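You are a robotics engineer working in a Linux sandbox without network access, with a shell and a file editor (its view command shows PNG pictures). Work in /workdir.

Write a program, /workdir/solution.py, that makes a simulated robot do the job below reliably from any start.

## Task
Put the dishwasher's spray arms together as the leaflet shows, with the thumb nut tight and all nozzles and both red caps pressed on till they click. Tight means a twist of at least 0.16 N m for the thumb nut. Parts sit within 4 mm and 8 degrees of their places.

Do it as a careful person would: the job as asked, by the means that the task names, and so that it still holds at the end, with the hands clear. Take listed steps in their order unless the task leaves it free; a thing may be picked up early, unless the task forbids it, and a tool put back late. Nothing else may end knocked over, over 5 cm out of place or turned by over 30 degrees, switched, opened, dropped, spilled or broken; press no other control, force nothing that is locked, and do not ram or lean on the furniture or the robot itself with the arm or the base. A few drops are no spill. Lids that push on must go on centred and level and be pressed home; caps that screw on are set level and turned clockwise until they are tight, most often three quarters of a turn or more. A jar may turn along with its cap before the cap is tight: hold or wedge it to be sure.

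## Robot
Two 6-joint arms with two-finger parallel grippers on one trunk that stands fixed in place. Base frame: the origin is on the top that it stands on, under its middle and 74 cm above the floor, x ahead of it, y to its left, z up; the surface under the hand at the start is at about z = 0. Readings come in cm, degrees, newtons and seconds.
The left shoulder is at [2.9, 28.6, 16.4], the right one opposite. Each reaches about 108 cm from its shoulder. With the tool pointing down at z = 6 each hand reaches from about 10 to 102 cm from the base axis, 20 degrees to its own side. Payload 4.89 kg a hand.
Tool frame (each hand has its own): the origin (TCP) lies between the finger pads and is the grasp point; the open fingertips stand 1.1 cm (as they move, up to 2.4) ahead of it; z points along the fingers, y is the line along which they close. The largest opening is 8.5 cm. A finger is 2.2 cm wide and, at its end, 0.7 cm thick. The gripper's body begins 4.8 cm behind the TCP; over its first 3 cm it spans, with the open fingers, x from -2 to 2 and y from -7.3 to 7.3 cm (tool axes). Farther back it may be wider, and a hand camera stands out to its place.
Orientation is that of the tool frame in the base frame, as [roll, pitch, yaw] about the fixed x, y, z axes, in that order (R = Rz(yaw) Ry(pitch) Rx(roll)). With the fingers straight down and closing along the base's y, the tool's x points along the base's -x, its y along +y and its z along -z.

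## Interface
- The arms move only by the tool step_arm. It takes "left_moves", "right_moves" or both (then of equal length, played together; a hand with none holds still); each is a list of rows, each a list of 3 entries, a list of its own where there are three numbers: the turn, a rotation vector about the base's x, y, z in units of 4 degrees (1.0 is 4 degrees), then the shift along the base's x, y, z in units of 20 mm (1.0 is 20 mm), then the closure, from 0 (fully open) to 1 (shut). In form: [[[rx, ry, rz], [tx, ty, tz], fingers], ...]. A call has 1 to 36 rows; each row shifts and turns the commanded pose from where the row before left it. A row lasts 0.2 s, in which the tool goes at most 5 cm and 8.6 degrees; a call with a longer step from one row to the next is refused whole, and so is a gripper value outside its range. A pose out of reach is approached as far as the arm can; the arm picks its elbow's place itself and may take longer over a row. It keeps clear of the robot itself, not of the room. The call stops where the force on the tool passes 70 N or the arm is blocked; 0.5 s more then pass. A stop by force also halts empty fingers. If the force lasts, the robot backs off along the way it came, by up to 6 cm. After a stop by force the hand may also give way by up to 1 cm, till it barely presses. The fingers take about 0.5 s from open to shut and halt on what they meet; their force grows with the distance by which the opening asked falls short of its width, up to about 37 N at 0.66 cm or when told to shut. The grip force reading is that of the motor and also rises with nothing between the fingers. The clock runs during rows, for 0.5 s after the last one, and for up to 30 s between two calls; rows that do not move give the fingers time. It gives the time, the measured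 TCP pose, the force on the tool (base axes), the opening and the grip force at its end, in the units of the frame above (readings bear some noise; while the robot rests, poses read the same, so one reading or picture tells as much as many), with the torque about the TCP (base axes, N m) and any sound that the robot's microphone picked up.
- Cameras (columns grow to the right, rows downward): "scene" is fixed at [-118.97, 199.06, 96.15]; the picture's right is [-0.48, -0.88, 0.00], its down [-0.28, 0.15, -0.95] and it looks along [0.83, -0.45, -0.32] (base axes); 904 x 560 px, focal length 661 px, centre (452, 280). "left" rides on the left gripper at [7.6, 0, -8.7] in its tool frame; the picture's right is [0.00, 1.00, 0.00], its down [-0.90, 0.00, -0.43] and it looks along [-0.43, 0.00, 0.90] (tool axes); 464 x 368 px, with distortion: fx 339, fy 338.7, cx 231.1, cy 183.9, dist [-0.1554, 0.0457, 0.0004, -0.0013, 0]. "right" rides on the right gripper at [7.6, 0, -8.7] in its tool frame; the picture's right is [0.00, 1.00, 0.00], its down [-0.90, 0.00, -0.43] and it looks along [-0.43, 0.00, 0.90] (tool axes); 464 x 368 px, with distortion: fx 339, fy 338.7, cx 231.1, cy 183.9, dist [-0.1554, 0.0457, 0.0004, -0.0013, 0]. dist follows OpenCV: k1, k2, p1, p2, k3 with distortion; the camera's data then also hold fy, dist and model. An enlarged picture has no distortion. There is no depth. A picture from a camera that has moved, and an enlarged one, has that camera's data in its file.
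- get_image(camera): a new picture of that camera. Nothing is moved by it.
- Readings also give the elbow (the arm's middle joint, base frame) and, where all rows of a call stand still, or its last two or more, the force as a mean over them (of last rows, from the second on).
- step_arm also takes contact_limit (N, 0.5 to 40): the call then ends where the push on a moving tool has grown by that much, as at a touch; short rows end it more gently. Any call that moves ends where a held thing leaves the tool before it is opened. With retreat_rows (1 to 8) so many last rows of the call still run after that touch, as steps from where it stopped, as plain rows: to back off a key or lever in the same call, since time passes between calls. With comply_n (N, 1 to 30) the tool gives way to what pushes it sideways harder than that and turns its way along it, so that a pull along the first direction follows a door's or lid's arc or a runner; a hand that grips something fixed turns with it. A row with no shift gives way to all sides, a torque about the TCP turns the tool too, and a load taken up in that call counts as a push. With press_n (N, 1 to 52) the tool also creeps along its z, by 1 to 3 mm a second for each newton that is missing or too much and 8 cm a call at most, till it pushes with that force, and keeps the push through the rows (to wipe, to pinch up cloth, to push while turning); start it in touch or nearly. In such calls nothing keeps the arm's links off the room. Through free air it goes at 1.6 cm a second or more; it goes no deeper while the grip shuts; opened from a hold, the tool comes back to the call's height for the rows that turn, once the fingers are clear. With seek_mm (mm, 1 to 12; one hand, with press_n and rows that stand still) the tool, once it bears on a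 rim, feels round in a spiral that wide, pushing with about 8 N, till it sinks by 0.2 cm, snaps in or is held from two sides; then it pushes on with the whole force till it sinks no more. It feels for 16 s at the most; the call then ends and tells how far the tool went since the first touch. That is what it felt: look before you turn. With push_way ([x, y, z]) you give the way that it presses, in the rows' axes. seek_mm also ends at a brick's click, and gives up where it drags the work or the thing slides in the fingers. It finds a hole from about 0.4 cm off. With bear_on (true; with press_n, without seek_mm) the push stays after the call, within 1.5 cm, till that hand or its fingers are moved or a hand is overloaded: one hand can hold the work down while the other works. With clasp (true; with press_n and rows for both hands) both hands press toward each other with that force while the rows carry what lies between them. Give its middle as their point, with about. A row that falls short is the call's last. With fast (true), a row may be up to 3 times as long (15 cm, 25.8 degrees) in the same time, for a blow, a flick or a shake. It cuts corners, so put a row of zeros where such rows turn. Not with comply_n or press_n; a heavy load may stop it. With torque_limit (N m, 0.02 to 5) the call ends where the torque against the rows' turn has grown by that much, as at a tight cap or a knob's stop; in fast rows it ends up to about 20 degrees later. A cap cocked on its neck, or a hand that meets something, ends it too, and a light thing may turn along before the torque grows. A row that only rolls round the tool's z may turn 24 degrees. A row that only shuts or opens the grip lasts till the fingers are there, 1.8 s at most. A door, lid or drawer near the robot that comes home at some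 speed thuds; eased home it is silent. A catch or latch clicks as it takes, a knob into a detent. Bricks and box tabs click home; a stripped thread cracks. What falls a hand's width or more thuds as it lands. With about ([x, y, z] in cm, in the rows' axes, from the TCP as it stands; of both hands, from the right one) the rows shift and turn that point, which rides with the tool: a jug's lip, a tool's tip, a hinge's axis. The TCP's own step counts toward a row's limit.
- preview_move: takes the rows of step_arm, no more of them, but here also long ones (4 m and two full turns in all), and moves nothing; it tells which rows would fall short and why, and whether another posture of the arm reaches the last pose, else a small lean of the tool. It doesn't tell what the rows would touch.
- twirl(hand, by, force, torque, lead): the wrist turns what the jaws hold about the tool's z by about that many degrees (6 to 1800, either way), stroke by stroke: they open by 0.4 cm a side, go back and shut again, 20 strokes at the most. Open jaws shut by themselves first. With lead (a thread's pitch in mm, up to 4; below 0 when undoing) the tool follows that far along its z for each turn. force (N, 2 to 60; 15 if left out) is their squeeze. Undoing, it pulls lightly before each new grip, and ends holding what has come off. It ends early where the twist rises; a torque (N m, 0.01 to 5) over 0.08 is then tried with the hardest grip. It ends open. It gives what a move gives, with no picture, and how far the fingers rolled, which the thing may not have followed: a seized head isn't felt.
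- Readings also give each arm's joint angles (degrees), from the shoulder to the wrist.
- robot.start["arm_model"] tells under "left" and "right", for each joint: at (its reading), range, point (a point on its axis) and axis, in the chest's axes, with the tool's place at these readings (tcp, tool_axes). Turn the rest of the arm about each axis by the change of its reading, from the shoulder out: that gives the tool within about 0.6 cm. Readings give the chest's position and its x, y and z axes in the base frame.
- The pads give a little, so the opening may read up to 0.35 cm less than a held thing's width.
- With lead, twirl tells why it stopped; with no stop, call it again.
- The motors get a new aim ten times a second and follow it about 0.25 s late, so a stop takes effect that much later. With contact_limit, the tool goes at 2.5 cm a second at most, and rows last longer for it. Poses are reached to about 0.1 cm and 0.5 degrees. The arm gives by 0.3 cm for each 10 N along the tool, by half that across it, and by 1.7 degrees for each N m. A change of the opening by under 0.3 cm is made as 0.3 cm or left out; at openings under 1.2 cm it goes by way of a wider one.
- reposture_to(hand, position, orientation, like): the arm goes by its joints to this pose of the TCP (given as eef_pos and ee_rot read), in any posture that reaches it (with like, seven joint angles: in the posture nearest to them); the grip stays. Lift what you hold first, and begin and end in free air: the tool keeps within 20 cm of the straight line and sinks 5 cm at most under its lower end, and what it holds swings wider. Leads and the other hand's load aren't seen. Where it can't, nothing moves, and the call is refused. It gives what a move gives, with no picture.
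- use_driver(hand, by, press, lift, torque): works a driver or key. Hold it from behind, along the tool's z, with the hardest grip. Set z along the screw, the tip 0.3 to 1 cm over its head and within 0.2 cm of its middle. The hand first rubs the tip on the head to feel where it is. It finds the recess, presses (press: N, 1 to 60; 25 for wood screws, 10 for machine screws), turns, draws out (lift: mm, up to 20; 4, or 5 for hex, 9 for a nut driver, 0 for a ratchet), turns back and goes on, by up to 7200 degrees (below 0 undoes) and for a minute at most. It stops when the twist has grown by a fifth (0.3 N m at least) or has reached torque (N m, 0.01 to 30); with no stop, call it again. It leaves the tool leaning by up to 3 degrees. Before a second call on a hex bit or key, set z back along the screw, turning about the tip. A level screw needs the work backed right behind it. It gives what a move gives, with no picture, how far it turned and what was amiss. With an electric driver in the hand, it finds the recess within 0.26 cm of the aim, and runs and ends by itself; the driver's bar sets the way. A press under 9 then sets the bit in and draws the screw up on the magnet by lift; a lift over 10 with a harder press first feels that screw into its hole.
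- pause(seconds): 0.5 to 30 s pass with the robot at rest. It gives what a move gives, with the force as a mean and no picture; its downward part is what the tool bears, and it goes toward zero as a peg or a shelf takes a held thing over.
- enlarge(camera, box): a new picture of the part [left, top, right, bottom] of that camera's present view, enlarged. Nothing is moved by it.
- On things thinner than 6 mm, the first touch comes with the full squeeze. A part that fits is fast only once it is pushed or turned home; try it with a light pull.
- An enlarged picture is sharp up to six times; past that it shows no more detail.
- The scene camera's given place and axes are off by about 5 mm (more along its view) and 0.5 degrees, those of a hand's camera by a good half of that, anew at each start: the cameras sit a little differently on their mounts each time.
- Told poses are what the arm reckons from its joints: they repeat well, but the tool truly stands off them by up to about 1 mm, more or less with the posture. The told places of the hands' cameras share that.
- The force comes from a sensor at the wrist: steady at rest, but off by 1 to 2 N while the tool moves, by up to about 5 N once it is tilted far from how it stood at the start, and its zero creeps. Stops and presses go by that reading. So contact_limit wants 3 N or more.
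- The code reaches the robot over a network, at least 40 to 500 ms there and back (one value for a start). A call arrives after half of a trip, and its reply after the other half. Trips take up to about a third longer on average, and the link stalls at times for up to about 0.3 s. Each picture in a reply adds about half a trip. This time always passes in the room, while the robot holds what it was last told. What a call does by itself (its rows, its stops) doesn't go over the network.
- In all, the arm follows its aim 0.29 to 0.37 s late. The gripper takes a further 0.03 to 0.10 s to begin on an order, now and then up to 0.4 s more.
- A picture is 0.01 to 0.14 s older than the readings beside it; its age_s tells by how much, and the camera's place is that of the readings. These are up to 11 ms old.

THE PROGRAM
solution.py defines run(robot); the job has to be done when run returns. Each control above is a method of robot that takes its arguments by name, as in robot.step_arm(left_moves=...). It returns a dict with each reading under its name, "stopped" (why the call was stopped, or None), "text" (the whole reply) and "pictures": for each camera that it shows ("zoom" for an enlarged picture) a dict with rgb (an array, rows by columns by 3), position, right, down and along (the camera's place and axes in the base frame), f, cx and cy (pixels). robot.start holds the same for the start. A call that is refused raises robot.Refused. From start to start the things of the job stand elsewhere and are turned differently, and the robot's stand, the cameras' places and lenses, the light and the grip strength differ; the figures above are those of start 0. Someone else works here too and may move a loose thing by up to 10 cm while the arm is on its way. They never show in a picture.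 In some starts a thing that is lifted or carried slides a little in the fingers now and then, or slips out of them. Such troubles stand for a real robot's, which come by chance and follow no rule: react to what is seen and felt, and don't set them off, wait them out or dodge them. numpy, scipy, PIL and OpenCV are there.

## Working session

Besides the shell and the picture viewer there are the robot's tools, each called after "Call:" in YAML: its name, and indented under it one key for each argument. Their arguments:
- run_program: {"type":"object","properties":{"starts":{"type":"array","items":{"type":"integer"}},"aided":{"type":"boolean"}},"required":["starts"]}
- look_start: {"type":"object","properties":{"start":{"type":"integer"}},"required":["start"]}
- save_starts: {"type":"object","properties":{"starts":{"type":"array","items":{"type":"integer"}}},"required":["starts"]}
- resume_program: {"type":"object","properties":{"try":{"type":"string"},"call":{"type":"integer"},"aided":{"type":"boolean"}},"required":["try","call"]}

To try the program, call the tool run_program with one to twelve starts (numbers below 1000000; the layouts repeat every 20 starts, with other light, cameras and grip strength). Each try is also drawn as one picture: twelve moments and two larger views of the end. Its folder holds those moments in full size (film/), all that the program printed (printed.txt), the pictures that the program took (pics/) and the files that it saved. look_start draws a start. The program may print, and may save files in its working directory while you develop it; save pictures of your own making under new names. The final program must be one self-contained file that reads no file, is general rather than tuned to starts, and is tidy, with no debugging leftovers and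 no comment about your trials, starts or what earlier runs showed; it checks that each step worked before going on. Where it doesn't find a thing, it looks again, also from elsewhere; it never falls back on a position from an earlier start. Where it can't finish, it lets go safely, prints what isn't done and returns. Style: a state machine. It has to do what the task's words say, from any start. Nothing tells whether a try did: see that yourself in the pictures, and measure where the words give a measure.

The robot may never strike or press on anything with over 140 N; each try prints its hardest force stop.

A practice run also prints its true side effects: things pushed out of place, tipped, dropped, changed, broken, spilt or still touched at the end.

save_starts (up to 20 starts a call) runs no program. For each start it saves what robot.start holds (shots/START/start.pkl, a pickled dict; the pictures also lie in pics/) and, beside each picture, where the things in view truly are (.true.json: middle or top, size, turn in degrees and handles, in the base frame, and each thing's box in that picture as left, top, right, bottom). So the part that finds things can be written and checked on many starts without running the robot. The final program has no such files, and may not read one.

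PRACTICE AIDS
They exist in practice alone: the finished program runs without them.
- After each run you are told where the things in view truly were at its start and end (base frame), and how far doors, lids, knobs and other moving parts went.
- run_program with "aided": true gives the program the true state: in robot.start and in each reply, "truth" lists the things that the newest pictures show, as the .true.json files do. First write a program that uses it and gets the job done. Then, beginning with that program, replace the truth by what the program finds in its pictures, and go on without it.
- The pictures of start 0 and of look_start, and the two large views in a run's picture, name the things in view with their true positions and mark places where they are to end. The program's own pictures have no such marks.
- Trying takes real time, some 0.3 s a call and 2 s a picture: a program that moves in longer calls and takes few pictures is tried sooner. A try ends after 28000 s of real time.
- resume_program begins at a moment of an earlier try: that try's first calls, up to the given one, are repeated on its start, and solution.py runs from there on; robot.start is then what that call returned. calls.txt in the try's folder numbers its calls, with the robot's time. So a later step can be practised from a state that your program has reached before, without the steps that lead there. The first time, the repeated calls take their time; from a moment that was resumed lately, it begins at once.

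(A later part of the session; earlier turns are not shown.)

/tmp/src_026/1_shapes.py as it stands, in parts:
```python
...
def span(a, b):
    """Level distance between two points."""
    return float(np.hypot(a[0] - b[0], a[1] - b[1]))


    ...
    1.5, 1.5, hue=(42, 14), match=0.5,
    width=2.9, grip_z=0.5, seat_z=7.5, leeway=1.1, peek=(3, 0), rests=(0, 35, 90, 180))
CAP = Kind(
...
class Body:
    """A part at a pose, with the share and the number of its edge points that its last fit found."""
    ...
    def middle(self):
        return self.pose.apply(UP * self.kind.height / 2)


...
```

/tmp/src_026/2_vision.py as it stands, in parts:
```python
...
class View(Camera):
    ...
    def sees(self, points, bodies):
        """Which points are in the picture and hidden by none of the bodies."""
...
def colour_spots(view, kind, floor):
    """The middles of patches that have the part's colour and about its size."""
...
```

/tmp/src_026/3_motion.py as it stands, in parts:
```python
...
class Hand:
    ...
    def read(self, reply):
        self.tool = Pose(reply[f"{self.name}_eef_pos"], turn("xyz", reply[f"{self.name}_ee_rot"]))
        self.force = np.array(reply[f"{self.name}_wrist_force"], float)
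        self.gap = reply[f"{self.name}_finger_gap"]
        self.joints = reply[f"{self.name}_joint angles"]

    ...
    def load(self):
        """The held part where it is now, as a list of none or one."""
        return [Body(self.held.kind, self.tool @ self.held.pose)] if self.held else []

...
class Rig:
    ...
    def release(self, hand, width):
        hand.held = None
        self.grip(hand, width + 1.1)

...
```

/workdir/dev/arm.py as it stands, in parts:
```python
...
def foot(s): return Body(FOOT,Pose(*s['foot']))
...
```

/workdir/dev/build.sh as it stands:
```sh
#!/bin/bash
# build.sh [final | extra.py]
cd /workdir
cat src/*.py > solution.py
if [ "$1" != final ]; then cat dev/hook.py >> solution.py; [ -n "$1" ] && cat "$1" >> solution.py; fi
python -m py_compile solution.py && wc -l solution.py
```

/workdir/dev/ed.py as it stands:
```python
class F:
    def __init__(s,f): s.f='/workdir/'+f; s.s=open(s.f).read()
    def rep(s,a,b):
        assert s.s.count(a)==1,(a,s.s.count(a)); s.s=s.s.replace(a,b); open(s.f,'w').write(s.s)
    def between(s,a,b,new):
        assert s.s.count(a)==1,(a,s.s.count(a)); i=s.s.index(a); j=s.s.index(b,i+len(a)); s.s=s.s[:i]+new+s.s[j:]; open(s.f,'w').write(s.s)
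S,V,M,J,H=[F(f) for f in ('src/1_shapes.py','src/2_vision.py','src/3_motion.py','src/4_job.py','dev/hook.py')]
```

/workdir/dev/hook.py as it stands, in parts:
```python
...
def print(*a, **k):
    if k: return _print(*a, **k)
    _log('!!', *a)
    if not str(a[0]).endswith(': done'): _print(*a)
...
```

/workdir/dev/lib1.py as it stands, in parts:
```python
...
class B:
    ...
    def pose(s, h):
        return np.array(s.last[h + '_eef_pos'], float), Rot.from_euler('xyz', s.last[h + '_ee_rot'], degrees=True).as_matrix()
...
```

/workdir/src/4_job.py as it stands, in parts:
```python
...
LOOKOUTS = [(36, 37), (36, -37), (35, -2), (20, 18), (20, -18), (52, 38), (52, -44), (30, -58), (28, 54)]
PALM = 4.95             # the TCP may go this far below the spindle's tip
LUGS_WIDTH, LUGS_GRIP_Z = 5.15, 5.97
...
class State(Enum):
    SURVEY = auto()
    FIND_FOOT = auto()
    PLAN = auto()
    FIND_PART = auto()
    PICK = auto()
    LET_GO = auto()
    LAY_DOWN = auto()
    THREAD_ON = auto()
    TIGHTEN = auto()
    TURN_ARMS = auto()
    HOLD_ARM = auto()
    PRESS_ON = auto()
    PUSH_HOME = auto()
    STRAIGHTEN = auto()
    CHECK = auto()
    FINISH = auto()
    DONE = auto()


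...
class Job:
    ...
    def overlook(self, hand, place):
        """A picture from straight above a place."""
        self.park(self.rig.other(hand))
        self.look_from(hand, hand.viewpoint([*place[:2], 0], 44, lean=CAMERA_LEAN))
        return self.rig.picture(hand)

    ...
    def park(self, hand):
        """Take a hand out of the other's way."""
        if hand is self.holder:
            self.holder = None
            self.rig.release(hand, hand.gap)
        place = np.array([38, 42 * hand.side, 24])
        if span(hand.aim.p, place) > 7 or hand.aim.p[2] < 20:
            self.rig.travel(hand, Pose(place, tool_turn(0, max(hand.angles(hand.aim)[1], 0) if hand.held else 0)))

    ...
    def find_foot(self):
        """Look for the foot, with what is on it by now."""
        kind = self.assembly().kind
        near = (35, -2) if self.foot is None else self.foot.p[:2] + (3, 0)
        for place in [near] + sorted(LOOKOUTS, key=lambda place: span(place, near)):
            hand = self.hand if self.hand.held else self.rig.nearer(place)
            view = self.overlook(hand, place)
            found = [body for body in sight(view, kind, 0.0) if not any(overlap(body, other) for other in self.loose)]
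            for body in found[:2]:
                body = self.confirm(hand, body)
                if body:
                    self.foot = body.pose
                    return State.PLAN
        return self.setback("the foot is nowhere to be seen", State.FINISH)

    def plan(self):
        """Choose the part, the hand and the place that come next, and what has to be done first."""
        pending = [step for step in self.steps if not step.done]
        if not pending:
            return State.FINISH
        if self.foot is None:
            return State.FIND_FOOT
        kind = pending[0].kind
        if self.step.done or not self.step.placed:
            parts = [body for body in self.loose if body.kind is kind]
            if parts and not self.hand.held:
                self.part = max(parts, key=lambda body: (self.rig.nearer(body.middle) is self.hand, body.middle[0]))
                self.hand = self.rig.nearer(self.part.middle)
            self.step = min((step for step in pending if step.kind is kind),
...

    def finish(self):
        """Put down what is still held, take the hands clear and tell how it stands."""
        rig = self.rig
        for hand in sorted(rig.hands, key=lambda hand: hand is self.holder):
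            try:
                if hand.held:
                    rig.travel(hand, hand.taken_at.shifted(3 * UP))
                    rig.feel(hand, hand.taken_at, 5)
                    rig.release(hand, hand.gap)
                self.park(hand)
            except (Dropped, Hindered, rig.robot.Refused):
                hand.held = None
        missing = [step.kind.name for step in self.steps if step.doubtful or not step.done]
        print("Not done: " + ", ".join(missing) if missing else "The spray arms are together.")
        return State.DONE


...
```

View /workdir/runs/026_start216/film.png

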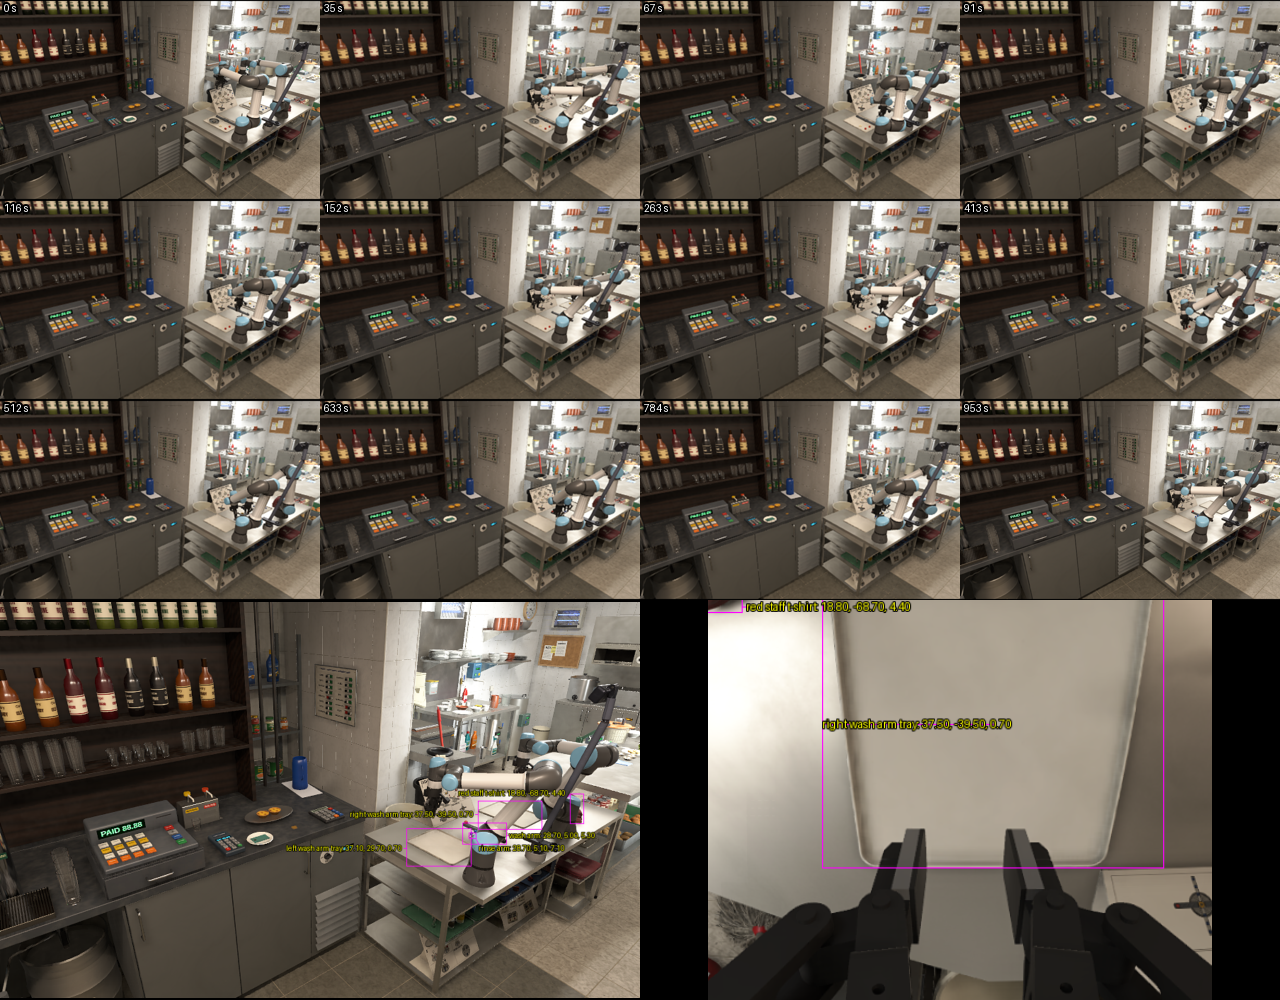

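```bash
cd /workdir; awk '/== THREAD_ON thumb/{f=1} f{print; n++} n>27{exit}' runs/026_start200/log.txt | cut -c1-260; python - <<'P'
import glob,pickle,itertools
for run in sorted(glob.glob('/workdir/runs/01[5-9]*')+glob.glob('/workdir/runs/02[0-2]*')):
    try: log=open(run+'/log.txt').read()
    except: continue
    if 'thumb nut: done' not in log: continue
    seq=[]
    for f in sorted(glob.glob(run+'/v*.pkl')):
        d=pickle.load(open(f,'rb')); T={t['name']:t for t in d['truth']}
        if 'thumb nut' in T and 'spindle foot' in T and d['state']!='TIGHTEN' and 8<T['thumb nut']['centre'][2]<8.4: seq.append(round((T['thumb nut']['yaw']-T['spindle foot']['yaw'])%360))
    if seq: print(run[-14:],[(k,len(list(g))) for k,g in itertools.groupby(seq)][:9])
P
```

```text
== THREAD_ON thumb nut right call 102 t 170.9 cpu 13
  #104 175.2  r [30.24  2.84 14.43] [ 0.   0.  -0.1] F[-0.1 -0.9 -0.4] g2.88  
    fit [105] assembly [26.98  2.83  0.  ] yaw -0.2 tilt 0.0 moved [-0.06  0.01  0.  ] m 0.45 
    held [106] thumb nut [30.11  2.84 11.83] tilt 0.0 moved [ 0.13  0.01 -0.25] 
  #107 177.7  r [27.21  2.81 12.69] [ 0.   0.  -0.1] F[-0.5 -0.7 -0.4] g2.88  
  #108 179.2  r [27.14  2.84 11.96] [ 0.   0.  -0.1] F[-0.9 -0.7  0. ] g2.88 {'contact_limit': 8} ['stopped in row 5 (right hand): the force on the tool changed by as much as was asked; the commanded pose now l']
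  #109 182.2  r [27.05  2.78 11.25] [-0.1  0.1 -0.3] F[-0.5 -0.3  0.8] g2.88 {'press_n': 8, 'seek_mm': 3, 'push_way': [0, 0, -1]} ['the right tool went since the first touch: [-0.09, -0.04, -0.7]', 'stopped in row 2 (right hand): it sank and bears again, or is
  #110 183.3  r [27.03  2.79 11.56] [-0.1  0.1 -0.3] F[-0.2 -0.4 -0.7] g2.88  
  #111 184.5  r [27.05  2.81 11.23] [-0.1  0.1 -0.3] F[ 0.1 -0.3  0.9] g2.88 {'contact_limit': 8} ['stopped in row 3 (right hand): the force on the tool changed by as much as was asked; the commanded pose now l']
!! thumb nut: it did not go down the spindle
== THREAD_ON thumb nut right call 111 t 184.5 cpu 14
  #113 186.2  r [30.04  2.79 14.25] [ 0.   0.1 -0.4] F[-0.3 -0.3 -0.6] g2.88  
    fit [114] assembly [27.03  2.83  0.  ] yaw -0.2 tilt 0.0 moved [-0.02  0.01  0.  ] m 0.45 
    held [115] thumb nut [29.9   2.82 11.65] tilt 0.3 moved [ 0.01  0.04 -0.  ] 
  #116 188.5  r [27.13  2.75 12.68] [-0.1  0.1 -0.3] F[-0.2 -0.2 -0.1] g2.88  
  #117 190.0  r [27.1   2.82 11.89] [-0.1 -0.2  0. ] F[-0.5 -0.5 -0.9] g2.88 {'contact_limit': 8} ['stopped in row 5 (right hand): the force on the tool changed by as much as was asked; the commanded pose now l']
  #118 201.9  r [26.96  2.74 11.19] [-0.1 -0.1 -0.7] F[-1.3 -1.   0.5] g2.88 {'press_n': 8, 'seek_mm': 3, 'push_way': [0, 0, -1]} ['the right tool went since the first touch: [-0.09, -0.05, -0.04]', 'stopped in row 2 (right hand): it sank and bears again, or i
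  #119 203.0  r [26.96  2.75 11.52] [-0.1 -0.1 -0.8] F[-0.3 -0.4 -0.2] g2.88  
  #120 204.2  r [26.99  2.72 11.18] [-0.1 -0.1 -0.8] F[-0.1 -0.1  1.1] g2.88 {'contact_limit': 8} ['stopped in row 3 (right hand): the force on the tool changed by as much as was asked; the commanded pose now l']
  #121 205.4  r [26.99  2.72 11.22] [-0.1 -0.1 -0.8] F[ 0.2 -0.3 -0.3] g2.88  
  #122 206.5  r [26.99  2.72 11.22] [-0.1 -0.1 -0.8] F[ 0.  -0.3  0.2] g4.00  
== CHECK thumb nut right call 122 t 206.5 cpu 14
  #123 207.8  r [24.49  2.83 13.71] [-0.1 -0.1 -0.1] F[-0.1 -0.6 -0.1] g4.00  
    fit [124] placed thumb nut [26.92  2.71  8.49] yaw -1.1 tilt 0.0 proud 0.99 m 0.74 
== TIGHTEN thumb nut right call 124 t 207.8 cpu 14
  #125 209.5  r [26.9   2.73 13.42] [-0.1 -0.1 -0.1] F[-0.5 -0.1  0.4] g4.40  
  #126 211.4  r [26.89  2.75 11.33] [-0.1 -0.1 -0.1] F[-0.4 -0.2  0.3] g4.40 {'contact_limit': 8} 
  #127 274.5 twirl r [26.91  2.7  11.  ] [-100.1   -0.4    0.9] F[ 0.3 -0.1 -0.5] g4.40 {'hand': 'right', 'by': 1800, 'force': 20, 'torque': 0.22, 'lead': 1.25} ['fingers rolled: 1000.0', 'strokes: 7']
ns/016_start44 [(42, 1), (250, 15), (249, 12)]
ns/016_start45 [(39, 1), (266, 21)]
ns/016_start46 [(134, 1), (1, 25), (2, 2), (1, 2), (2, 9)]
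ns/016_start47 [(268, 7), (267, 7), (268, 2)]
ns/018_start60 [(311, 1), (161, 45)]
ns/018_start61 [(278, 1), (188, 46)]
ns/018_start63 [(182, 1), (31, 14), (32, 32)]
ns/018_start64 [(42, 1), (249, 18)]
ns/018_start65 [(38, 1), (268, 2), (269, 17)]
ns/018_start66 [(134, 1), (5, 47)]
ns/018_start67 [(100, 1), (332, 48)]
ns/018_start80 [(310, 1), (162, 45), (161, 1)]
ns/018_start81 [(273, 1), (185, 18)]
ns/018_start82 [(319, 1), (201, 18)]
ns/018_start83 [(181, 1), (30, 52)]
s/019_start101 [(285, 1), (144, 51)]
s/019_start102 [(319, 1), (202, 39)]
s/019_start103 [(182, 1), (32, 99)]
s/019_start105 [(39, 1), (267, 56)]
s/019_start107 [(11, 1), (241, 24)]
s/019_start124 [(41, 1), (250, 28)]
s/019_start126 [(307, 47), (308, 13)]
s/019_start127 [(100, 1), (330, 21)]
```

```bash
cd /workdir; cat > /tmp/e5.py <<'E'
exec(open('/workdir/dev/ed.py').read())
S.rep("seat_z=7.5, leeway=1.1,","seat_z=7.5, leeway=1.25,")
J.rep("    CHECK = auto()\n","    CHECK = auto()\n    INSPECT = auto()\n")
J.rep("""        if not pending:
            return State.FINISH
""","""        if not pending:
            return State.INSPECT
""")
J.rep("""    def finish(self):
""","""    def inspect(self):
        \"\"\"Look down on the whole assembly, to see that the nut, the caps and the nozzles are all still on.\"\"\"
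        view = self.overlook(self.hand, self.foot.p)
        for step in self.steps:
            part = Body(step.kind, self.foot @ step.seat)
            if part.kind.hue and view.sees(part.middle[None], []).all():
                spots = colour_spots(view, part.kind, part.pose.p[2])
                step.doubtful |= all(span(spot, part.middle) > 1.8 for spot in spots)
        return State.FINISH

    def finish(self):
""")
J.rep("""                    rig.release(hand, hand.gap)
                self.park(hand)
""","""                    rig.release(hand, hand.gap)
                if hand.aim.p[2] < CLEAR_Z:
                    self.park(hand)
""")
J.rep("or hand.aim.p[2] < 20:","or hand.aim.p[2] < CLEAR_Z:")
J.rep("PALM = 4.95 ","CLEAR_Z = 20.0          # a hand at this height is well clear of the work\nPALM = 4.95 ")
E
python /tmp/e5.py; dev/build.sh; awk 'length>120' src/*.py; rm -rf /tmp/src_027; cp -r src /tmp/src_027; awk '/== PICK wash/{f=1} f{print; n++} n>34{exit}' runs/026_start207/log.txt | cut -c1-200 | grep -v '^  #.* F\['
```

```text
1861 solution.py
== PICK wash arm left call 54 t 89.0 cpu 11
    fit [57] wash arm [38.65 26.33  0.39] yaw 177.9 tilt 0.0 moved [ 0.04  0.12 -0.01] m 0.25 
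!! wash arm: it is not where it was
== FIND_PART wash arm left call 57 t 92.0 cpu 12
    strays 59 wash arm [([38.6, 28.9, 1.3], np.float64(0.69)), ([38.6, 28.9, 1.3], 0.0), ([45.4, 47.1, 1.3], 0.0), ([44.4, 7.9, 1.3], 0.0), ([29.0, -2.3, 1.3], 0.0)] TRUE []
    recognise [61, 63] wash arm [38.68 28.92  1.26] yaw 177.4 tilt 0.0 m 0.53 
== PICK wash arm left call 64 t 114.3 cpu 22
    fit [67] wash arm [38.68 28.91  0.37] yaw 177.5 tilt 0.0 moved [-0. -0.  0.] m 0.78 
== LAY_DOWN wash arm left call 71 t 125.2 cpu 22
!! wash arm: it had to be laid down and taken afresh
== FIND_PART wash arm left call 77 t 134.8 cpu 22
    strays 79 wash arm [([39.6, 24.7, 1.3], np.float64(0.69)), ([40.1, 24.4, 1.3], 0.0), ([40.6, 21.7, 1.3], 0.0), ([46.0, 47.2, 1.3], 0.0), ([53.2, 16.9, 1.3], 0.0)] TRUE []
    recognise [81, 83] wash arm [39.65 24.7   1.4 ] yaw 177.3 tilt 0.0 m 0.53 
== PICK wash arm left call 84 t 156.1 cpu 32
    fit [87] wash arm [39.65 24.7   0.45] yaw 177.4 tilt 0.0 moved [-0.   -0.   -0.05] m 0.74 
```

```bash
cd /workdir; cat > /tmp/e6.py <<'E'
exec(open('/workdir/dev/ed.py').read())
J.rep("""                if body:
                    self.loose.append(body)
""","""                if body:
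                    if span(body.middle, near) > 1.5:
                        self.tried = []
                    self.loose.append(body)
""")
E
python /tmp/e6.py; dev/build.sh; rm -rf /tmp/src_027; cp -r src /tmp/src_027
```

```text
1863 solution.py
```

Call:
run_program:
  starts: [311,312,313,314,315,317,318,319,320,321,322,323]

```text
start 311: the program ran to its end; ended at 912 s after 504 calls; force stops 0; side effects: none; picture: runs/027_start311/film.png
truly, at the start (base frame, cm): spindle foot middle [36.3, -13.3, 4.6], turned -104.0 degrees; filter screen middle [49.5, 32.6, 1.1], turned -90.0 degrees; bearing ring middle [38.5, 35.1, 0.9], turned -90.0 degrees; wash arm middle [42.6, 20.6, 1.7], turned 0.0 degrees; rinse arm middle [37.5, -36.5, 1.7], turned -90.0 degrees; wash arm leaflet middle [64.5, -10.0, 13.3], turned -90.0 degrees; red staff t-shirt middle [18.8, -73.7, 4.4], its own corners (two of the hem, then the upper outer ends) [[17.9, -64.3, 0.5], [20.7, -74.7, 0.2], [5.8, -65.6, 1.2], [24.7, -66.7, 0.1]], the middle of its top edge [15.5, -84.8, 0.5], 12% lying open; left wash arm tray middle [42.5, 28.1, 0.7], turned -90.0 degrees
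truly, at the end (base frame, cm): spindle foot middle [36.2, -13.4, 4.6], turned -104.0 degrees; filter screen middle [36.2, -13.4, 1.9], turned -90.0 degrees; bearing ring middle [36.3, -13.4, 3.5], turned -100.0 degrees; wash arm middle [36.2, -13.3, 5.3], turned -179.0 degrees; rinse arm middle [36.2, -13.4, 7.1], turned -176.0 degrees; thumb nut middle [36.2, -13.4, 8.3], turned 8.0 degrees; rinse nozzle middle [37.1, -25.9, 8.4], turned -40.0 degrees; rinse nozzle middle [36.8, -22.1, 8.4], turned -41.0 degrees; rinse nozzle middle [35.2, -0.8, 8.4], turned -85.0 degrees; rinse nozzle middle [36.5, -18.3, 8.4], turned 95.0 degrees; rinse nozzle middle [35.5, -4.6, 8.4], turned -86.0 degrees; rinse nozzle middle [35.8, -8.4, 8.4], turned -85.0 degrees; flushing cap middle [24.0, -13.6, 6.5], turned 2.0 degrees; flushing cap middle [48.4, -13.1, 6.5], turned -178.0 degrees; left wash arm tray middle [42.5, 28.1, 0.7], turned -90.0 degrees; wash arm leaflet middle [64.5, -10.0, 13.3], turned -90.0 degrees
thumb nut: it slipped out of the fingers
nozzle: it needed another push
The spray arms are together.

start 312: the program ran to its end; ended at 945 s after 508 calls; force stops 0; side effects: none; picture: runs/027_start312/film.png
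truly, at the start (base frame, cm): spindle foot middle [37.3, -12.3, 4.6], turned 63.0 degrees; filter screen middle [46.3, 31.5, 1.1], turned -88.0 degrees; bearing ring middle [35.2, 33.7, 0.9], turned -88.0 degrees; wash arm middle [39.7, 19.3, 1.7], turned 2.0 degrees; rinse arm middle [37.5, -36.5, 1.7], turned -90.0 degrees; flushing cap middle [28.2, 34.0, 1.1], turned 2.0 degrees; flushing cap middle [28.4, 27.0, 1.1], turned 2.0 degrees; wash arm leaflet middle [64.5, -10.0, 13.3], turned -90.0 degrees; red staff t-shirt middle [18.8, -73.7, 4.4], its own corners (two of the hem, then the upper outer ends) [[17.9, -64.3, 0.5], [20.7, -74.7, 0.2], [5.8, -65.6, 1.2], [24.7, -66.7, 0.1]], the middle of its top edge [15.5, -84.8, 0.5], 12% lying open; left wash arm tray middle [39.4, 26.8, 0.7], turned -88.0 degrees
truly, at the end (base frame, cm): spindle foot middle [37.2, -12.4, 4.6], turned 63.0 degrees; filter screen middle [37.2, -12.4, 1.9], turned -89.0 degrees; wash arm middle [37.2, -12.4, 5.3], turned -180.0 degrees; rinse arm middle [37.2, -12.4, 7.1], turned -178.0 degrees; thumb nut middle [37.2, -12.4, 8.3], turned 9.0 degrees; rinse nozzle middle [37.5, -21.2, 8.4], turned -43.0 degrees; rinse nozzle middle [37.7, -25.0, 8.4], turned -43.0 degrees; rinse nozzle middle [36.7, 0.2, 8.4], turned -88.0 degrees; rinse nozzle middle [37.4, -17.4, 8.4], turned 93.0 degrees; rinse nozzle middle [37.0, -7.4, 8.4], turned -87.0 degrees; rinse nozzle middle [36.8, -3.6, 8.4], turned -87.0 degrees; flushing cap middle [25.0, -12.5, 6.5], turned 137.0 degrees; flushing cap middle [49.4, -12.3, 6.5], turned -178.0 degrees; left wash arm tray middle [39.4, 26.8, 0.7], turned -88.0 degrees; wash arm leaflet middle [64.5, -10.0, 13.3], turned -90.0 degrees
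wash arm: it is not where it was
wash arm: it slipped out of the fingers
wash arm: it slipped out of the fingers
The spray arms are together.

start 313: the program ran to its end; ended at 775 s after 481 calls; force stops 0; side effects: none; picture: runs/027_start313/film.png
truly, at the start (base frame, cm): spindle foot middle [31.7, -13.6, 4.6], turned -50.0 degrees; filter screen middle [44.5, 33.8, 1.1], turned -83.0 degrees; bearing ring middle [33.3, 34.9, 0.9], turned -83.0 degrees; wash arm middle [38.9, 21.0, 1.7], turned 7.0 degrees; rinse arm middle [32.5, -36.5, 1.7], turned -90.0 degrees; thumb nut middle [42.5, -48.0, 1.2], turned 0.0 degrees; flushing cap middle [26.2, 34.6, 1.1], turned 7.0 degrees; flushing cap middle [27.1, 27.7, 1.1], turned 7.0 degrees; wash arm leaflet middle [59.5, -10.0, 13.3], turned -90.0 degrees; red staff t-shirt middle [13.8, -73.7, 4.4], its own corners (two of the hem, then the upper outer ends) [[12.9, -64.3, 0.5], [15.7, -74.7, 0.2], [0.8, -65.6, 1.2], [19.7, -66.7, 0.1]], the middle of its top edge [10.5, -84.8, 0.5], 12% lying open; left wash arm tray middle [38.1, 28.5, 0.7], turned -83.0 degrees
truly, at the end (base frame, cm): spindle foot middle [31.6, -13.6, 4.6], turned -50.0 degrees; filter screen middle [31.6, -13.5, 1.9], turned -85.0 degrees; bearing ring middle [31.7, -13.6, 3.5], turned -91.0 degrees; wash arm middle [31.6, -13.6, 5.3], turned -180.0 degrees; rinse arm middle [31.5, -13.6, 7.1], turned -178.0 degrees; thumb nut middle [31.6, -13.6, 8.3], turned 4.0 degrees; rinse nozzle middle [31.8, -22.4, 8.5], turned -43.0 degrees; rinse nozzle middle [31.9, -26.2, 8.4], turned -43.0 degrees; rinse nozzle middle [31.2, -1.0, 8.4], turned 137.0 degrees; rinse nozzle middle [31.7, -18.6, 8.4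], turned -43.0 degrees; rinse nozzle middle [31.4, -8.6, 8.4], turned -88.0 degrees; rinse nozzle middle [31.3, -4.8, 8.4], turned -88.0 degrees; flushing cap middle [19.4, -13.6, 6.5], turned 142.0 degrees; flushing cap middle [43.8, -13.6, 6.5], turned -173.0 degrees; left wash arm tray middle [38.1, 28.5, 0.7], turned -83.0 degrees; wash arm leaflet middle [59.5, -10.0, 13.3], turned -90.0 degrees
nozzle: it needed another push
The spray arms are together.

start 314: the program ran to its end; ended at 921 s after 467 calls; force stops 0; side effects: none; picture: runs/027_start314/film.png
truly, at the start (base frame, cm): spindle foot middle [37.2, -0.3, 4.6], turned 65.0 degrees; filter screen middle [44.2, 39.0, 1.1], turned -83.0 degrees; bearing ring middle [32.9, 40.2, 0.9], turned -83.0 degrees; wash arm middle [38.6, 26.3, 1.7], turned 7.0 degrees; rinse arm middle [37.5, -31.5, 1.7], turned -90.0 degrees; thumb nut middle [47.5, -43.0, 1.2], turned 0.0 degrees; rinse nozzle middle [39.4, -39.0, 1.3], turned 0.0 degrees; rinse nozzle middle [39.4, -46.5, 1.3], turned 0.0 degrees; flushing cap middle [25.9, 39.9, 1.1], turned 7.0 degrees; flushing cap middle [26.8, 33.0, 1.1], turned 7.0 degrees; right wash arm tray middle [37.5, -39.5, 0.7], turned -90.0 degrees; wash arm leaflet middle [64.5, -5.0, 13.3], turned -90.0 degrees; left wash arm tray middle [37.7, 33.8, 0.7], turned -83.0 degrees
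truly, at the end (base frame, cm): spindle foot middle [36.9, -0.4, 4.6], turned 54.0 degrees; filter screen middle [36.9, -0.4, 1.9], turned -94.0 degrees; bearing ring middle [36.9, -0.4, 3.5], turned -100.0 degrees; wash arm middle [36.9, -0.4, 5.3], turned 180.0 degrees; rinse arm middle [36.8, -0.5, 7.1], turned -180.0 degrees; thumb nut middle [36.9, -0.4, 8.3], turned 0.0 degrees; rinse nozzle middle [36.9, -13.1, 8.4], turned -44.0 degrees; rinse nozzle middle [36.8, -9.3, 8.4], turned -44.0 degrees; rinse nozzle middle [36.8, -5.5, 8.4], turned 90.0 degrees; rinse nozzle middle [36.7, 12.1, 8.4], turned -89.0 degrees; rinse nozzle middle [36.8, 8.3, 8.4], turned -89.0 degrees; rinse nozzle middle [36.8, 4.5, 8.4], turned -90.0 degrees; flushing cap middle [24.7, -0.4, 6.5], turned 142.0 degrees; flushing cap middle [49.1, -0.5, 6.5], turned -38.0 degrees; left wash arm tray middle [37.7, 33.8, 0.7], turned -83.0 degrees; wash arm leaflet middle [64.5, -5.0, 13.3], turned -90.0 degrees
The spray arms are together.

start 315: the program ran to its end; ended at 772 s after 457 calls; force stops 0; side effects: none; picture: runs/027_start315/film.png
truly, at the start (base frame, cm): filter screen middle [46.1, 36.0, 1.1], turned -94.0 degrees; bearing ring middle [35.3, 39.3, 0.9], turned -94.0 degrees; wash arm middle [38.2, 24.6, 1.7], turned -4.0 degrees; rinse arm middle [37.5, -31.5, 1.7], turned -90.0 degrees; thumb nut middle [47.5, -43.0, 1.2], turned 0.0 degrees; flushing cap middle [28.4, 40.3, 1.1], turned -4.0 degrees; wash arm leaflet middle [64.5, -5.0, 13.3], turned -90.0 degrees; left wash arm tray middle [38.8, 32.0, 0.7], turned -94.0 degrees; right wash arm tray middle [37.5, -39.5, 0.7], turned -90.0 degrees
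truly, at the end (base frame, cm): spindle foot middle [32.7, 0.8, 4.6], turned -18.0 degrees; filter screen middle [32.6, 0.8, 1.9], turned -93.0 degrees; bearing ring middle [32.7, 0.8, 3.5], turned -99.0 degrees; wash arm middle [32.6, 0.8, 5.3], turned 179.0 degrees; rinse arm middle [32.6, 0.9, 7.1], turned -178.0 degrees; thumb nut middle [32.7, 0.8, 8.3], turned 11.0 degrees; rinse nozzle middle [32.9, -7.9, 8.5], turned -43.0 degrees; rinse nozzle middle [33.0, -11.7, 8.4], turned -44.0 degrees; rinse nozzle middle [32.3, 13.5, 8.4], turned -88.0 degrees; rinse nozzle middle [32.8, -4.1, 8.4], turned 92.0 degrees; rinse nozzle middle [32.5, 5.9, 8.4], turned -88.0 degrees; rinse nozzle middle [32.4, 9.7, 8.4], turned -88.0 degrees; flushing cap middle [44.8, 0.7, 6.5], turned -51.0 degrees; flushing cap middle [20.4, 0.9, 6.5], turned 123.0 degrees; left wash arm tray middle [38.8, 32.0, 0.7], turned -94.0 degrees; wash arm leaflet middle [64.5, -5.0, 13.3], turned -90.0 degrees
The spray arms are together.

start 317: the program ran to its end; ended at 918 s after 483 calls; force stops 0; side effects: none; picture: runs/027_start317/film.png
truly, at the start (base frame, cm): spindle foot middle [40.0, -3.6, 4.6], turned -127.0 degrees; filter screen middle [47.2, 36.7, 1.1], turned -90.0 degrees; bearing ring middle [36.2, 39.2, 0.9], turned -90.0 degrees; wash arm middle [40.3, 24.7, 1.7], turned 0.0 degrees; rinse arm middle [37.5, -31.5, 1.7], turned -90.0 degrees; thumb nut middle [47.5, -43.0, 1.2], turned 0.0 degrees; flushing cap middle [29.2, 39.6, 1.1], turned 0.0 degrees; flushing cap middle [29.2, 32.6, 1.1], turned 0.0 degrees; wash arm leaflet middle [64.5, -5.0, 13.3], turned -90.0 degrees; right wash arm tray middle [37.5, -39.5, 0.7], turned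 -90.0 degrees; left wash arm tray middle [40.2, 32.2, 0.7], turned -90.0 degrees
truly, at the end (base frame, cm): spindle foot middle [39.7, -3.7, 4.6], turned -127.0 degrees; filter screen middle [39.8, -3.7, 1.9], turned -90.0 degrees; bearing ring middle [39.8, -3.7, 3.5], turned -95.0 degrees; wash arm middle [39.7, -3.7, 5.3], turned -180.0 degrees; rinse arm middle [39.7, -3.6, 7.1], turned -178.0 degrees; thumb nut middle [39.7, -3.7, 8.3], turned 3.0 degrees; rinse nozzle middle [40.2, -16.2, 8.4], turned -43.0 degrees; rinse nozzle middle [40.0, -12.4, 8.4], turned -42.0 degrees; rinse nozzle middle [39.9, -8.6, 8.4], turned 92.0 degrees; rinse nozzle middle [39.2, 9.0, 8.4], turned -87.0 degrees; rinse nozzle middle [39.4, 5.2, 8.4], turned -87.0 degrees; rinse nozzle middle [39.5, 1.4, 8.4], turned -88.0 degrees; flushing cap middle [27.5, -3.8, 6.5], turned 136.0 degrees; flushing cap middle [51.9, -3.7, 6.5], turned -179.0 degrees; left wash arm tray middle [40.2, 32.2, 0.7], turned -90.0 degrees; wash arm leaflet middle [64.5, -5.0, 13.3], turned -90.0 degrees
bearing ring: the fingers did not close on it
The spray arms are together.

start 318: the program ran to its end; ended at 859 s after 545 calls; force stops 0; side effects: none; picture: runs/027_start318/film.png
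truly, at the start (base frame, cm): spindle foot middle [31.3, 9.8, 4.6], turned 55.0 degrees; filter screen middle [39.7, 43.1, 1.1], turned -81.0 degrees; wash arm middle [34.6, 30.2, 1.7], turned 9.0 degrees; rinse arm middle [32.5, -26.5, 1.7], turned -90.0 degrees; wash arm leaflet middle [59.5, 0.0, 13.3], turned -90.0 degrees; left wash arm tray middle [33.4, 37.6, 0.7], turned -81.0 degrees; right wash arm tray middle [32.5, -34.5, 0.7], turned -90.0 degrees
truly, at the end (base frame, cm): spindle foot middle [31.3, 9.8, 4.6], turned 55.0 degrees; filter screen middle [31.3, 9.7, 1.9], turned -82.0 degrees; wash arm middle [31.3, 9.8, 5.3], turned -180.0 degrees; rinse arm middle [31.3, 9.8, 7.1], turned -178.0 degrees; thumb nut middle [31.3, 9.8, 8.3], turned 12.0 degrees; rinse nozzle middle [31.6, 1.0, 8.4], turned -43.0 degrees; rinse nozzle middle [31.7, -2.8, 8.4], turned -43.0 degrees; rinse nozzle middle [30.9, 22.4, 8.4], turned 137.0 degrees; rinse nozzle middle [31.4, 4.8, 8.4], turned -43.0 degrees; rinse nozzle middle [31.1, 14.8, 8.4], turned -88.0 degrees; rinse nozzle middle [31.0, 18.6, 8.4], turned -87.0 degrees; flushing cap middle [43.5, 9.9, 6.5], turned -36.0 degrees; flushing cap middle [19.1, 9.7, 6.5], turned 141.0 degrees; left wash arm tray middle [33.4, 37.6, 0.7], turned -81.0 degrees; wash arm leaflet middle [59.5, 0.0, 13.3], turned -90.0 degrees
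red cap: it is not where it was
nozzle: it needed another push
nozzle: it needed another push
The spray arms are together.

start 319: the program ran to its end; ended at 786 s after 474 calls; force stops 0; side effects: none; picture: runs/027_start319/film.png
truly, at the start (base frame, cm): filter screen middle [40.6, 36.0, 1.1], turned -97.0 degrees; wash arm middle [32.1, 24.9, 1.7], turned -7.0 degrees; rinse arm middle [32.5, -31.5, 1.7], turned -90.0 degrees; thumb nut middle [42.5, -43.0, 1.2], turned 0.0 degrees; wash arm leaflet middle [59.5, -5.0, 13.3], turned -90.0 degrees; right wash arm tray middle [32.5, -39.5, 0.7], turned -90.0 degrees; left wash arm tray middle [33.1, 32.4, 0.7], turned -97.0 degrees
truly, at the end (base frame, cm): spindle foot middle [20.9, 1.6, 4.6], turned 170.0 degrees; filter screen middle [20.9, 1.6, 1.9], turned -97.0 degrees; bearing ring middle [20.9, 1.6, 3.5], turned -105.0 degrees; wash arm middle [20.9, 1.6, 5.3], turned -179.0 degrees; rinse arm middle [20.8, 1.6, 7.1], turned -177.0 degrees; thumb nut middle [20.9, 1.6, 8.3], turned 16.0 degrees; rinse nozzle middle [21.3, -7.2, 8.4], turned -42.0 degrees; rinse nozzle middle [21.4, -11.0, 8.4], turned -43.0 degrees; rinse nozzle middle [20.3, 14.2, 8.4], turned 138.0 degrees; rinse nozzle middle [21.1, -3.4, 8.4], turned -42.0 degrees; rinse nozzle middle [20.6, 6.6, 8.4], turned -87.0 degrees; rinse nozzle middle [20.4, 10.4, 8.4], turned -87.0 degrees; flushing cap middle [33.1, 1.7, 6.5], turned -52.0 degrees; flushing cap middle [8.7, 1.4, 6.5], turned 128.0 degrees; left wash arm tray middle [33.1, 32.4, 0.7], turned -97.0 degrees; wash arm leaflet middle [59.5, -5.0, 13.3], turned -90.0 degrees
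thumb nut: it is not where it was
The spray arms are together.

start 320: the program ran to its end; ended at 869 s after 459 calls; force stops 0; side effects: none; picture: runs/027_start320/film.png
truly, at the start (base frame, cm): spindle foot middle [27.0, 2.9, 4.6], turned -150.0 degrees; filter screen middle [44.1, 40.4, 1.1], turned -89.0 degrees; bearing ring middle [33.1, 42.6, 0.9], turned -89.0 degrees; wash arm middle [37.4, 28.2, 1.7], turned 1.0 degrees; rinse arm middle [37.5, -26.5, 1.7], turned -90.0 degrees; thumb nut middle [47.5, -38.0, 1.2], turned 0.0 degrees; rinse nozzle middle [27.0, -34.0, 1.3], turned 0.0 degrees; rinse nozzle middle [27.0, -41.5, 1.3], turned 0.0 degrees; rinse nozzle middle [33.2, -34.0, 1.3], turned 0.0 degrees; rinse nozzle middle [33.2, -41.5, 1.3], turned 0.0 degrees; rinse nozzle middle [39.4, -34.0, 1.3], turned 0.0 degrees; rinse nozzle middle [39.4, -41.5, 1.3], turned 0.0 degrees; flushing cap middle [26.2, 36.0, 1.1], turned 1.0 degrees; wash arm leaflet middle [64.5, 0.0, 13.3], turned -90.0 degrees; right wash arm tray middle [37.5, -34.5, 0.7], turned -90.0 degrees; left wash arm tray middle [37.2, 35.7, 0.7], turned -89.0 degrees
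truly, at the end (base frame, cm): spindle foot middle [26.8, 3.0, 4.6], turned -150.0 degrees; filter screen middle [26.8, 3.0, 1.9], turned -90.0 degrees; bearing ring middle [26.9, 3.0, 3.5], turned -95.0 degrees; wash arm middle [26.8, 3.0, 5.3], turned -180.0 degrees; rinse arm middle [26.8, 3.0, 7.1], turned -178.0 degrees; thumb nut middle [26.8, 3.0, 8.3], turned -4.0 degrees; rinse nozzle middle [27.3, -9.6, 8.4], turned -43.0 degrees; rinse nozzle middle [27.1, -5.8, 8.4], turned -43.0 degrees; rinse nozzle middle [27.0, -2.0, 8.5], turned 92.0 degrees; rinse nozzle middle [26.2, 15.6, 8.4], turned -87.0 degrees; rinse nozzle middle [26.4, 11.8, 8.4], turned -88.0 degrees; rinse nozzle middle [26.5, 8.0, 8.4], turned -87.0 degrees; flushing cap middle [14.6, 2.9, 6.5], turned 137.0 degrees; flushing cap middle [39.0, 3.1, 6.5], turned -43.0 degrees; left wash arm tray middle [37.2, 35.7, 0.7], turned -89.0 degrees; wash arm leaflet middle [64.5, 0.0, 13.3], turned -90.0 degrees
The spray arms are together.

start 321: the program ran to its end; ended at 867 s after 520 calls; force stops 0; side effects: none; picture: runs/027_start321/film.png
truly, at the start (base frame, cm): spindle foot middle [35.6, -15.9, 4.6], turned -175.0 degrees; filter screen middle [38.9, 30.8, 1.1], turned -93.0 degrees; wash arm middle [31.4, 19.2, 1.7], turned -3.0 degrees; rinse arm middle [32.5, -36.5, 1.7], turned -90.0 degrees; wash arm leaflet middle [59.5, -10.0, 13.3], turned -90.0 degrees; red staff t-shirt middle [13.8, -73.7, 4.4], its own corners (two of the hem, then the upper outer ends) [[12.9, -64.3, 0.5], [15.7, -74.7, 0.2], [0.8, -65.6, 1.2], [19.7, -66.7, 0.1]], the middle of its top edge [10.5, -84.8, 0.5], 12% lying open; left wash arm tray middle [31.7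, 26.7, 0.7], turned -93.0 degrees
truly, at the end (base frame, cm): spindle foot middle [35.4, -15.9, 4.6], turned -175.0 degrees; filter screen middle [35.4, -16.0, 1.9], turned -92.0 degrees; bearing ring middle [35.4, -15.9, 3.5], turned -96.0 degrees; wash arm middle [35.3, -15.9, 5.3], turned 180.0 degrees; rinse arm middle [35.3, -16.0, 7.1], turned -177.0 degrees; thumb nut middle [35.4, -15.9, 8.3], turned -46.0 degrees; rinse nozzle middle [35.9, -28.6, 8.4], turned -43.0 degrees; rinse nozzle middle [35.7, -24.8, 8.4], turned -43.0 degrees; rinse nozzle middle [35.5, -21.0, 8.4], turned -42.0 degrees; rinse nozzle middle [34.7, -3.4, 8.4], turned 138.0 degrees; rinse nozzle middle [34.9, -7.2, 8.4], turned -87.0 degrees; rinse nozzle middle [35.1, -11.0, 8.4], turned -87.0 degrees; flushing cap middle [47.5, -16.0, 6.5], turned -48.0 degrees; flushing cap middle [23.1, -15.8, 6.5], turned 132.0 degrees; left wash arm tray middle [31.7, 26.7, 0.7], turned -93.0 degrees; wash arm leaflet middle [59.5, -10.0, 13.3], turned -90.0 degrees
nozzle: it sat askew
nozzle: it needed another push
The spray arms are together.

start 322: the program ran to its end; ended at 815 s after 490 calls; force stops 0; side effects: none; picture: runs/027_start322/film.png
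truly, at the start (base frame, cm): spindle foot middle [27.5, -15.4, 4.6], turned 162.0 degrees; wash arm middle [37.0, 23.5, 1.7], turned -1.0 degrees; rinse arm middle [37.5, -31.5, 1.7], turned -90.0 degrees; thumb nut middle [47.5, -43.0, 1.2], turned 0.0 degrees; wash arm leaflet middle [64.5, -5.0, 13.3], turned -90.0 degrees; right wash arm tray middle [37.5, -39.5, 0.7], turned -90.0 degrees; left wash arm tray middle [37.2, 31.0, 0.7], turned -91.0 degrees
truly, at the end (base frame, cm): spindle foot middle [27.4, -15.5, 4.6], turned 162.0 degrees; filter screen middle [27.4, -15.6, 1.9], turned -90.0 degrees; bearing ring middle [27.4, -15.5, 3.5], turned -99.0 degrees; wash arm middle [27.3, -15.6, 5.3], turned 179.0 degrees; rinse arm middle [27.3, -15.5, 7.1], turned -178.0 degrees; thumb nut middle [27.4, -15.5, 8.3], turned 4.0 degrees; rinse nozzle middle [27.7, -28.1, 8.4], turned -42.0 degrees; rinse nozzle middle [27.6, -24.3, 8.4], turned -43.0 degrees; rinse nozzle middle [27.4, -20.5, 8.4], turned 92.0 degrees; rinse nozzle middle [26.9, -3.0, 8.4], turned -88.0 degrees; rinse nozzle middle [27.1, -6.7, 8.4], turned -88.0 degrees; rinse nozzle middle [27.2, -10.5, 8.4], turned -88.0 degrees; flushing cap middle [39.5, -15.7, 6.5], turned -48.0 degrees; flushing cap middle [15.1, -15.4, 6.5], turned 132.0 degrees; left wash arm tray middle [37.2, 31.0, 0.7], turned -91.0 degrees; right wash arm tray middle [37.5, -39.5, 0.7], turned -90.0 degrees
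nozzle: it needed another push
The spray arms are together.

start 323: the program ran to its end; ended at 970 s after 559 calls; force stops 0; side effects: none; picture: runs/027_start323/film.png
truly, at the start (base frame, cm): spindle foot middle [21.5, -3.4, 4.6], turned -20.0 degrees; filter screen middle [40.7, 32.4, 1.1], turned -92.0 degrees; bearing ring middle [29.8, 35.3, 0.9], turned -92.0 degrees; wash arm middle [33.3, 20.7, 1.7], turned -2.0 degrees; rinse arm middle [32.5, -36.5, 1.7], turned -90.0 degrees; thumb nut middle [42.5, -48.0, 1.2], turned 0.0 degrees; flushing cap middle [22.9, 36.1, 1.1], turned -2.0 degrees; flushing cap middle [22.6, 29.1, 1.1], turned -2.0 degrees; wash arm leaflet middle [57.9, -8.6, 13.3], turned -92.0 degrees; red staff t-shirt middle [13.8, -73.7, 4.4], its own corners (two of the hem, then the upper outer ends) [[12.9, -64.3, 0.5], [15.7, -74.7, 0.2], [0.8, -65.6, 1.2], [19.7, -66.7, 0.1]], the middle of its top edge [10.5, -84.8, 0.5], 12% lying open; left wash arm tray middle [33.6, 28.2, 0.7], turned -92.0 degrees
truly, at the end (base frame, cm): spindle foot middle [21.5, -3.6, 4.6], turned -20.0 degrees; filter screen middle [21.4, -3.6, 1.9], turned -91.0 degrees; bearing ring middle [21.5, -3.6, 3.5], turned -98.0 degrees; wash arm middle [21.4, -3.6, 5.3], turned 180.0 degrees; rinse arm middle [21.4, -3.5, 7.1], turned -178.0 degrees; thumb nut middle [21.5, -3.6, 8.3], turned 10.0 degrees; rinse nozzle middle [21.8, -16.1, 8.4], turned -63.0 degrees; rinse nozzle middle [21.7, -12.3, 8.5], turned -43.0 degrees; rinse nozzle middle [21.0, 9.1, 8.4], turned 136.0 degrees; rinse nozzle middle [21.6, -8.5, 8.4], turned -43.0 degrees; rinse nozzle middle [21.2, 1.5, 8.4], turned -88.0 degrees; rinse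 nozzle middle [21.1, 5.3, 8.4], turned -88.0 degrees; flushing cap middle [33.6, -3.7, 6.5], turned -47.0 degrees; flushing cap middle [9.2, -3.6, 6.5], turned 112.0 degrees; left wash arm tray middle [33.6, 28.2, 0.7], turned -92.0 degrees; wash arm leaflet middle [57.9, -8.6, 13.3], turned -92.0 degrees
nozzle: it needed another push
nozzle: it is not where it was
nozzle: it needed another push
The spray arms are together.
```

```bash
cd /workdir; awk '/== PICK bearing/{f=1} f{print; n++} n>16{exit}' runs/027_start317/log.txt | cut -c1-190; grep -h twirl runs/027_start314/log.txt runs/027_start321/log.txt | cut -c1-330 | sed 's/{.*}//'; python - <<'P'
import glob,pickle,itertools
for run in sorted(glob.glob('/workdir/runs/018*')+glob.glob('/workdir/runs/019*')+glob.glob('/workdir/runs/016*')):
    seq=[];last=None
    for f in sorted(glob.glob(run+'/v*.pkl')):
        d=pickle.load(open(f,'rb')); T={t['name']:t for t in d['truth']}
        if 'spindle foot' in T:
            y=T['spindle foot']['yaw']
            if last is not None and abs((y-last+180)%360-180)>=3: seq.append((f[-8:-4],d['state'],round((y-last+180)%360-180),'nutz',T.get('thumb nut',{}).get('centre',[0,0,0])[2]))
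            last=y
    if seq: print(run[-14:],seq)
P
ls runs/027_start321/pics | tail -2
```

```text
== PICK bearing ring left call 37 t 72.7 cpu 10
  #39 77.6  l [36.13 39.18  6.84] [-0.   0.1 -0.1] F[-0.1  0.   0.4] g4.39  
    fit [40] bearing ring [36.12 39.18  0.45] yaw 0.0 tilt 0.0 moved [-0.04  0.01  0.05] m 0.85 
  #41 79.6  l [36.13 39.17  6.21] [-0.   0.1 -0. ] F[-0.4 -0.2  0.6] g4.39  
  #42 82.1  l [36.17 39.19  2.94] [-0.   0.1 -0. ] F[ 0.  -0.1  0.8] g4.39 {'contact_limit': 8} 
  #43 83.7  l [36.16 39.18  2.95] [-0.   0.1 -0. ] F[ 0.  -0.2  0.8] g0.00  
  #44 85.0  l [36.16 39.18  2.95] [-0.   0.1 -0. ] F[ 0.2 -0.6  0.6] g4.00  
!! bearing ring: the fingers did not close on it
== FIND_PART bearing ring left call 44 t 85.0 cpu 10
  #45 88.6  l [39.54 39.08 32.86] [ 0.1 25.5  0.3] F[-1.3  0.3  0.7] g8.53  
    strays 46 bearing ring [([33.0, 30.5, 0.9], np.float64(0.93)), ([28.8, 40.0, 0.9], np.float64(0.49)), ([27.9, 25.1, 2.5], np.float64(0.55)), ([28.7, 32.8, 0.9], np.float64(0.46))] TRUE [
  #47 92.3  l [30.03 27.38 25.67] [44.8  8.1 -0.1] F[0.2 0.  0.7] g8.53  
  #49 96.3  l [29.96 33.49 25.64] [-44.9   8.   -0.2] F[ 0.  -0.7  0.7] g8.53  
    recognise [48, 50] bearing ring [33.05 30.56  0.95] yaw -0.0 tilt 0.0 m 0.87 
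  #51 101.7  l [38.07 42.07 23.92] [ 0.1 -0.3  0.1] F[-0.5 -0.2  0.4] g8.53  
== PICK bearing ring left call 51 t 101.7 cpu 13
  #53 105.0  l [33.05 30.59  6.96] [ 0.1  0.  -0.1] F[-0.6  0.   0.7] g4.43  
  #112 276.8 twirl r [36.84 -0.37 10.53] [-110.1   -0.1   -0.1] F[ 0.4 -0.4 -0.2] g4.40  ['fingers rolled: 1010.0', 'strokes: 7']
  #118 350.9 twirl r [36.82 -0.4  10.43] [-109.4   -0.7    0.1] F[-0.4 -0.5  0.3] g4.48  ['fingers rolled: 1010.0', 'strokes: 7']
  #124 385.4 twirl r [36.76 -0.42 10.31] [31.2  0.5  0.2] F[-0.3 -0.7  0.4] g4.52  ['fingers rolled: 133.0', 'strokes: 4', 'stopped: the twist at the wrist rose to the torque asked for']
  #116 259.1 twirl r [ 35.36 -15.92  10.94] [-130.2   -0.5    0.7] F[0.8 0.2 0.8] g4.46  ['fingers rolled: 1030.0', 'strokes: 7']
  #122 332.7 twirl r [ 35.37 -15.99  10.55] [-130.     0.8   -0.7] F[ 0.  -0.3  0.3] g4.49  ['fingers rolled: 1030.0', 'strokes: 7']
  #128 368.2 twirl r [ 35.31 -15.99  10.44] [15.7 -0.3 -0.1] F[-0.2 -0.3  0.2] g4.52  ['fingers rolled: 143.0', 'strokes: 4', 'stopped: the twist at the wrist rose to the torque asked for']
ns/016_start45 [('0140', 'CHECK', -4, 'nutz', 8.3)]
ns/016_start46 [('0124', 'CHECK', -5, 'nutz', 8.3)]
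ns/016_start47 [('0136', 'CHECK', -4, 'nutz', 8.3)]
ns/018_start65 [('0127', 'CHECK', -5, 'nutz', 8.3)]
ns/018_start66 [('0124', 'CHECK', -9, 'nutz', 8.3)]
s/019_start105 [('0201', 'CHECK', -5, 'nutz', 8.3)]
s/019_start107 [('0154', 'CHECK', -10, 'nutz', 8.3)]
s/019_start127 [('0141', 'CHECK', -7, 'nutz', 8.3)]
562_right.json
562_right.png
```

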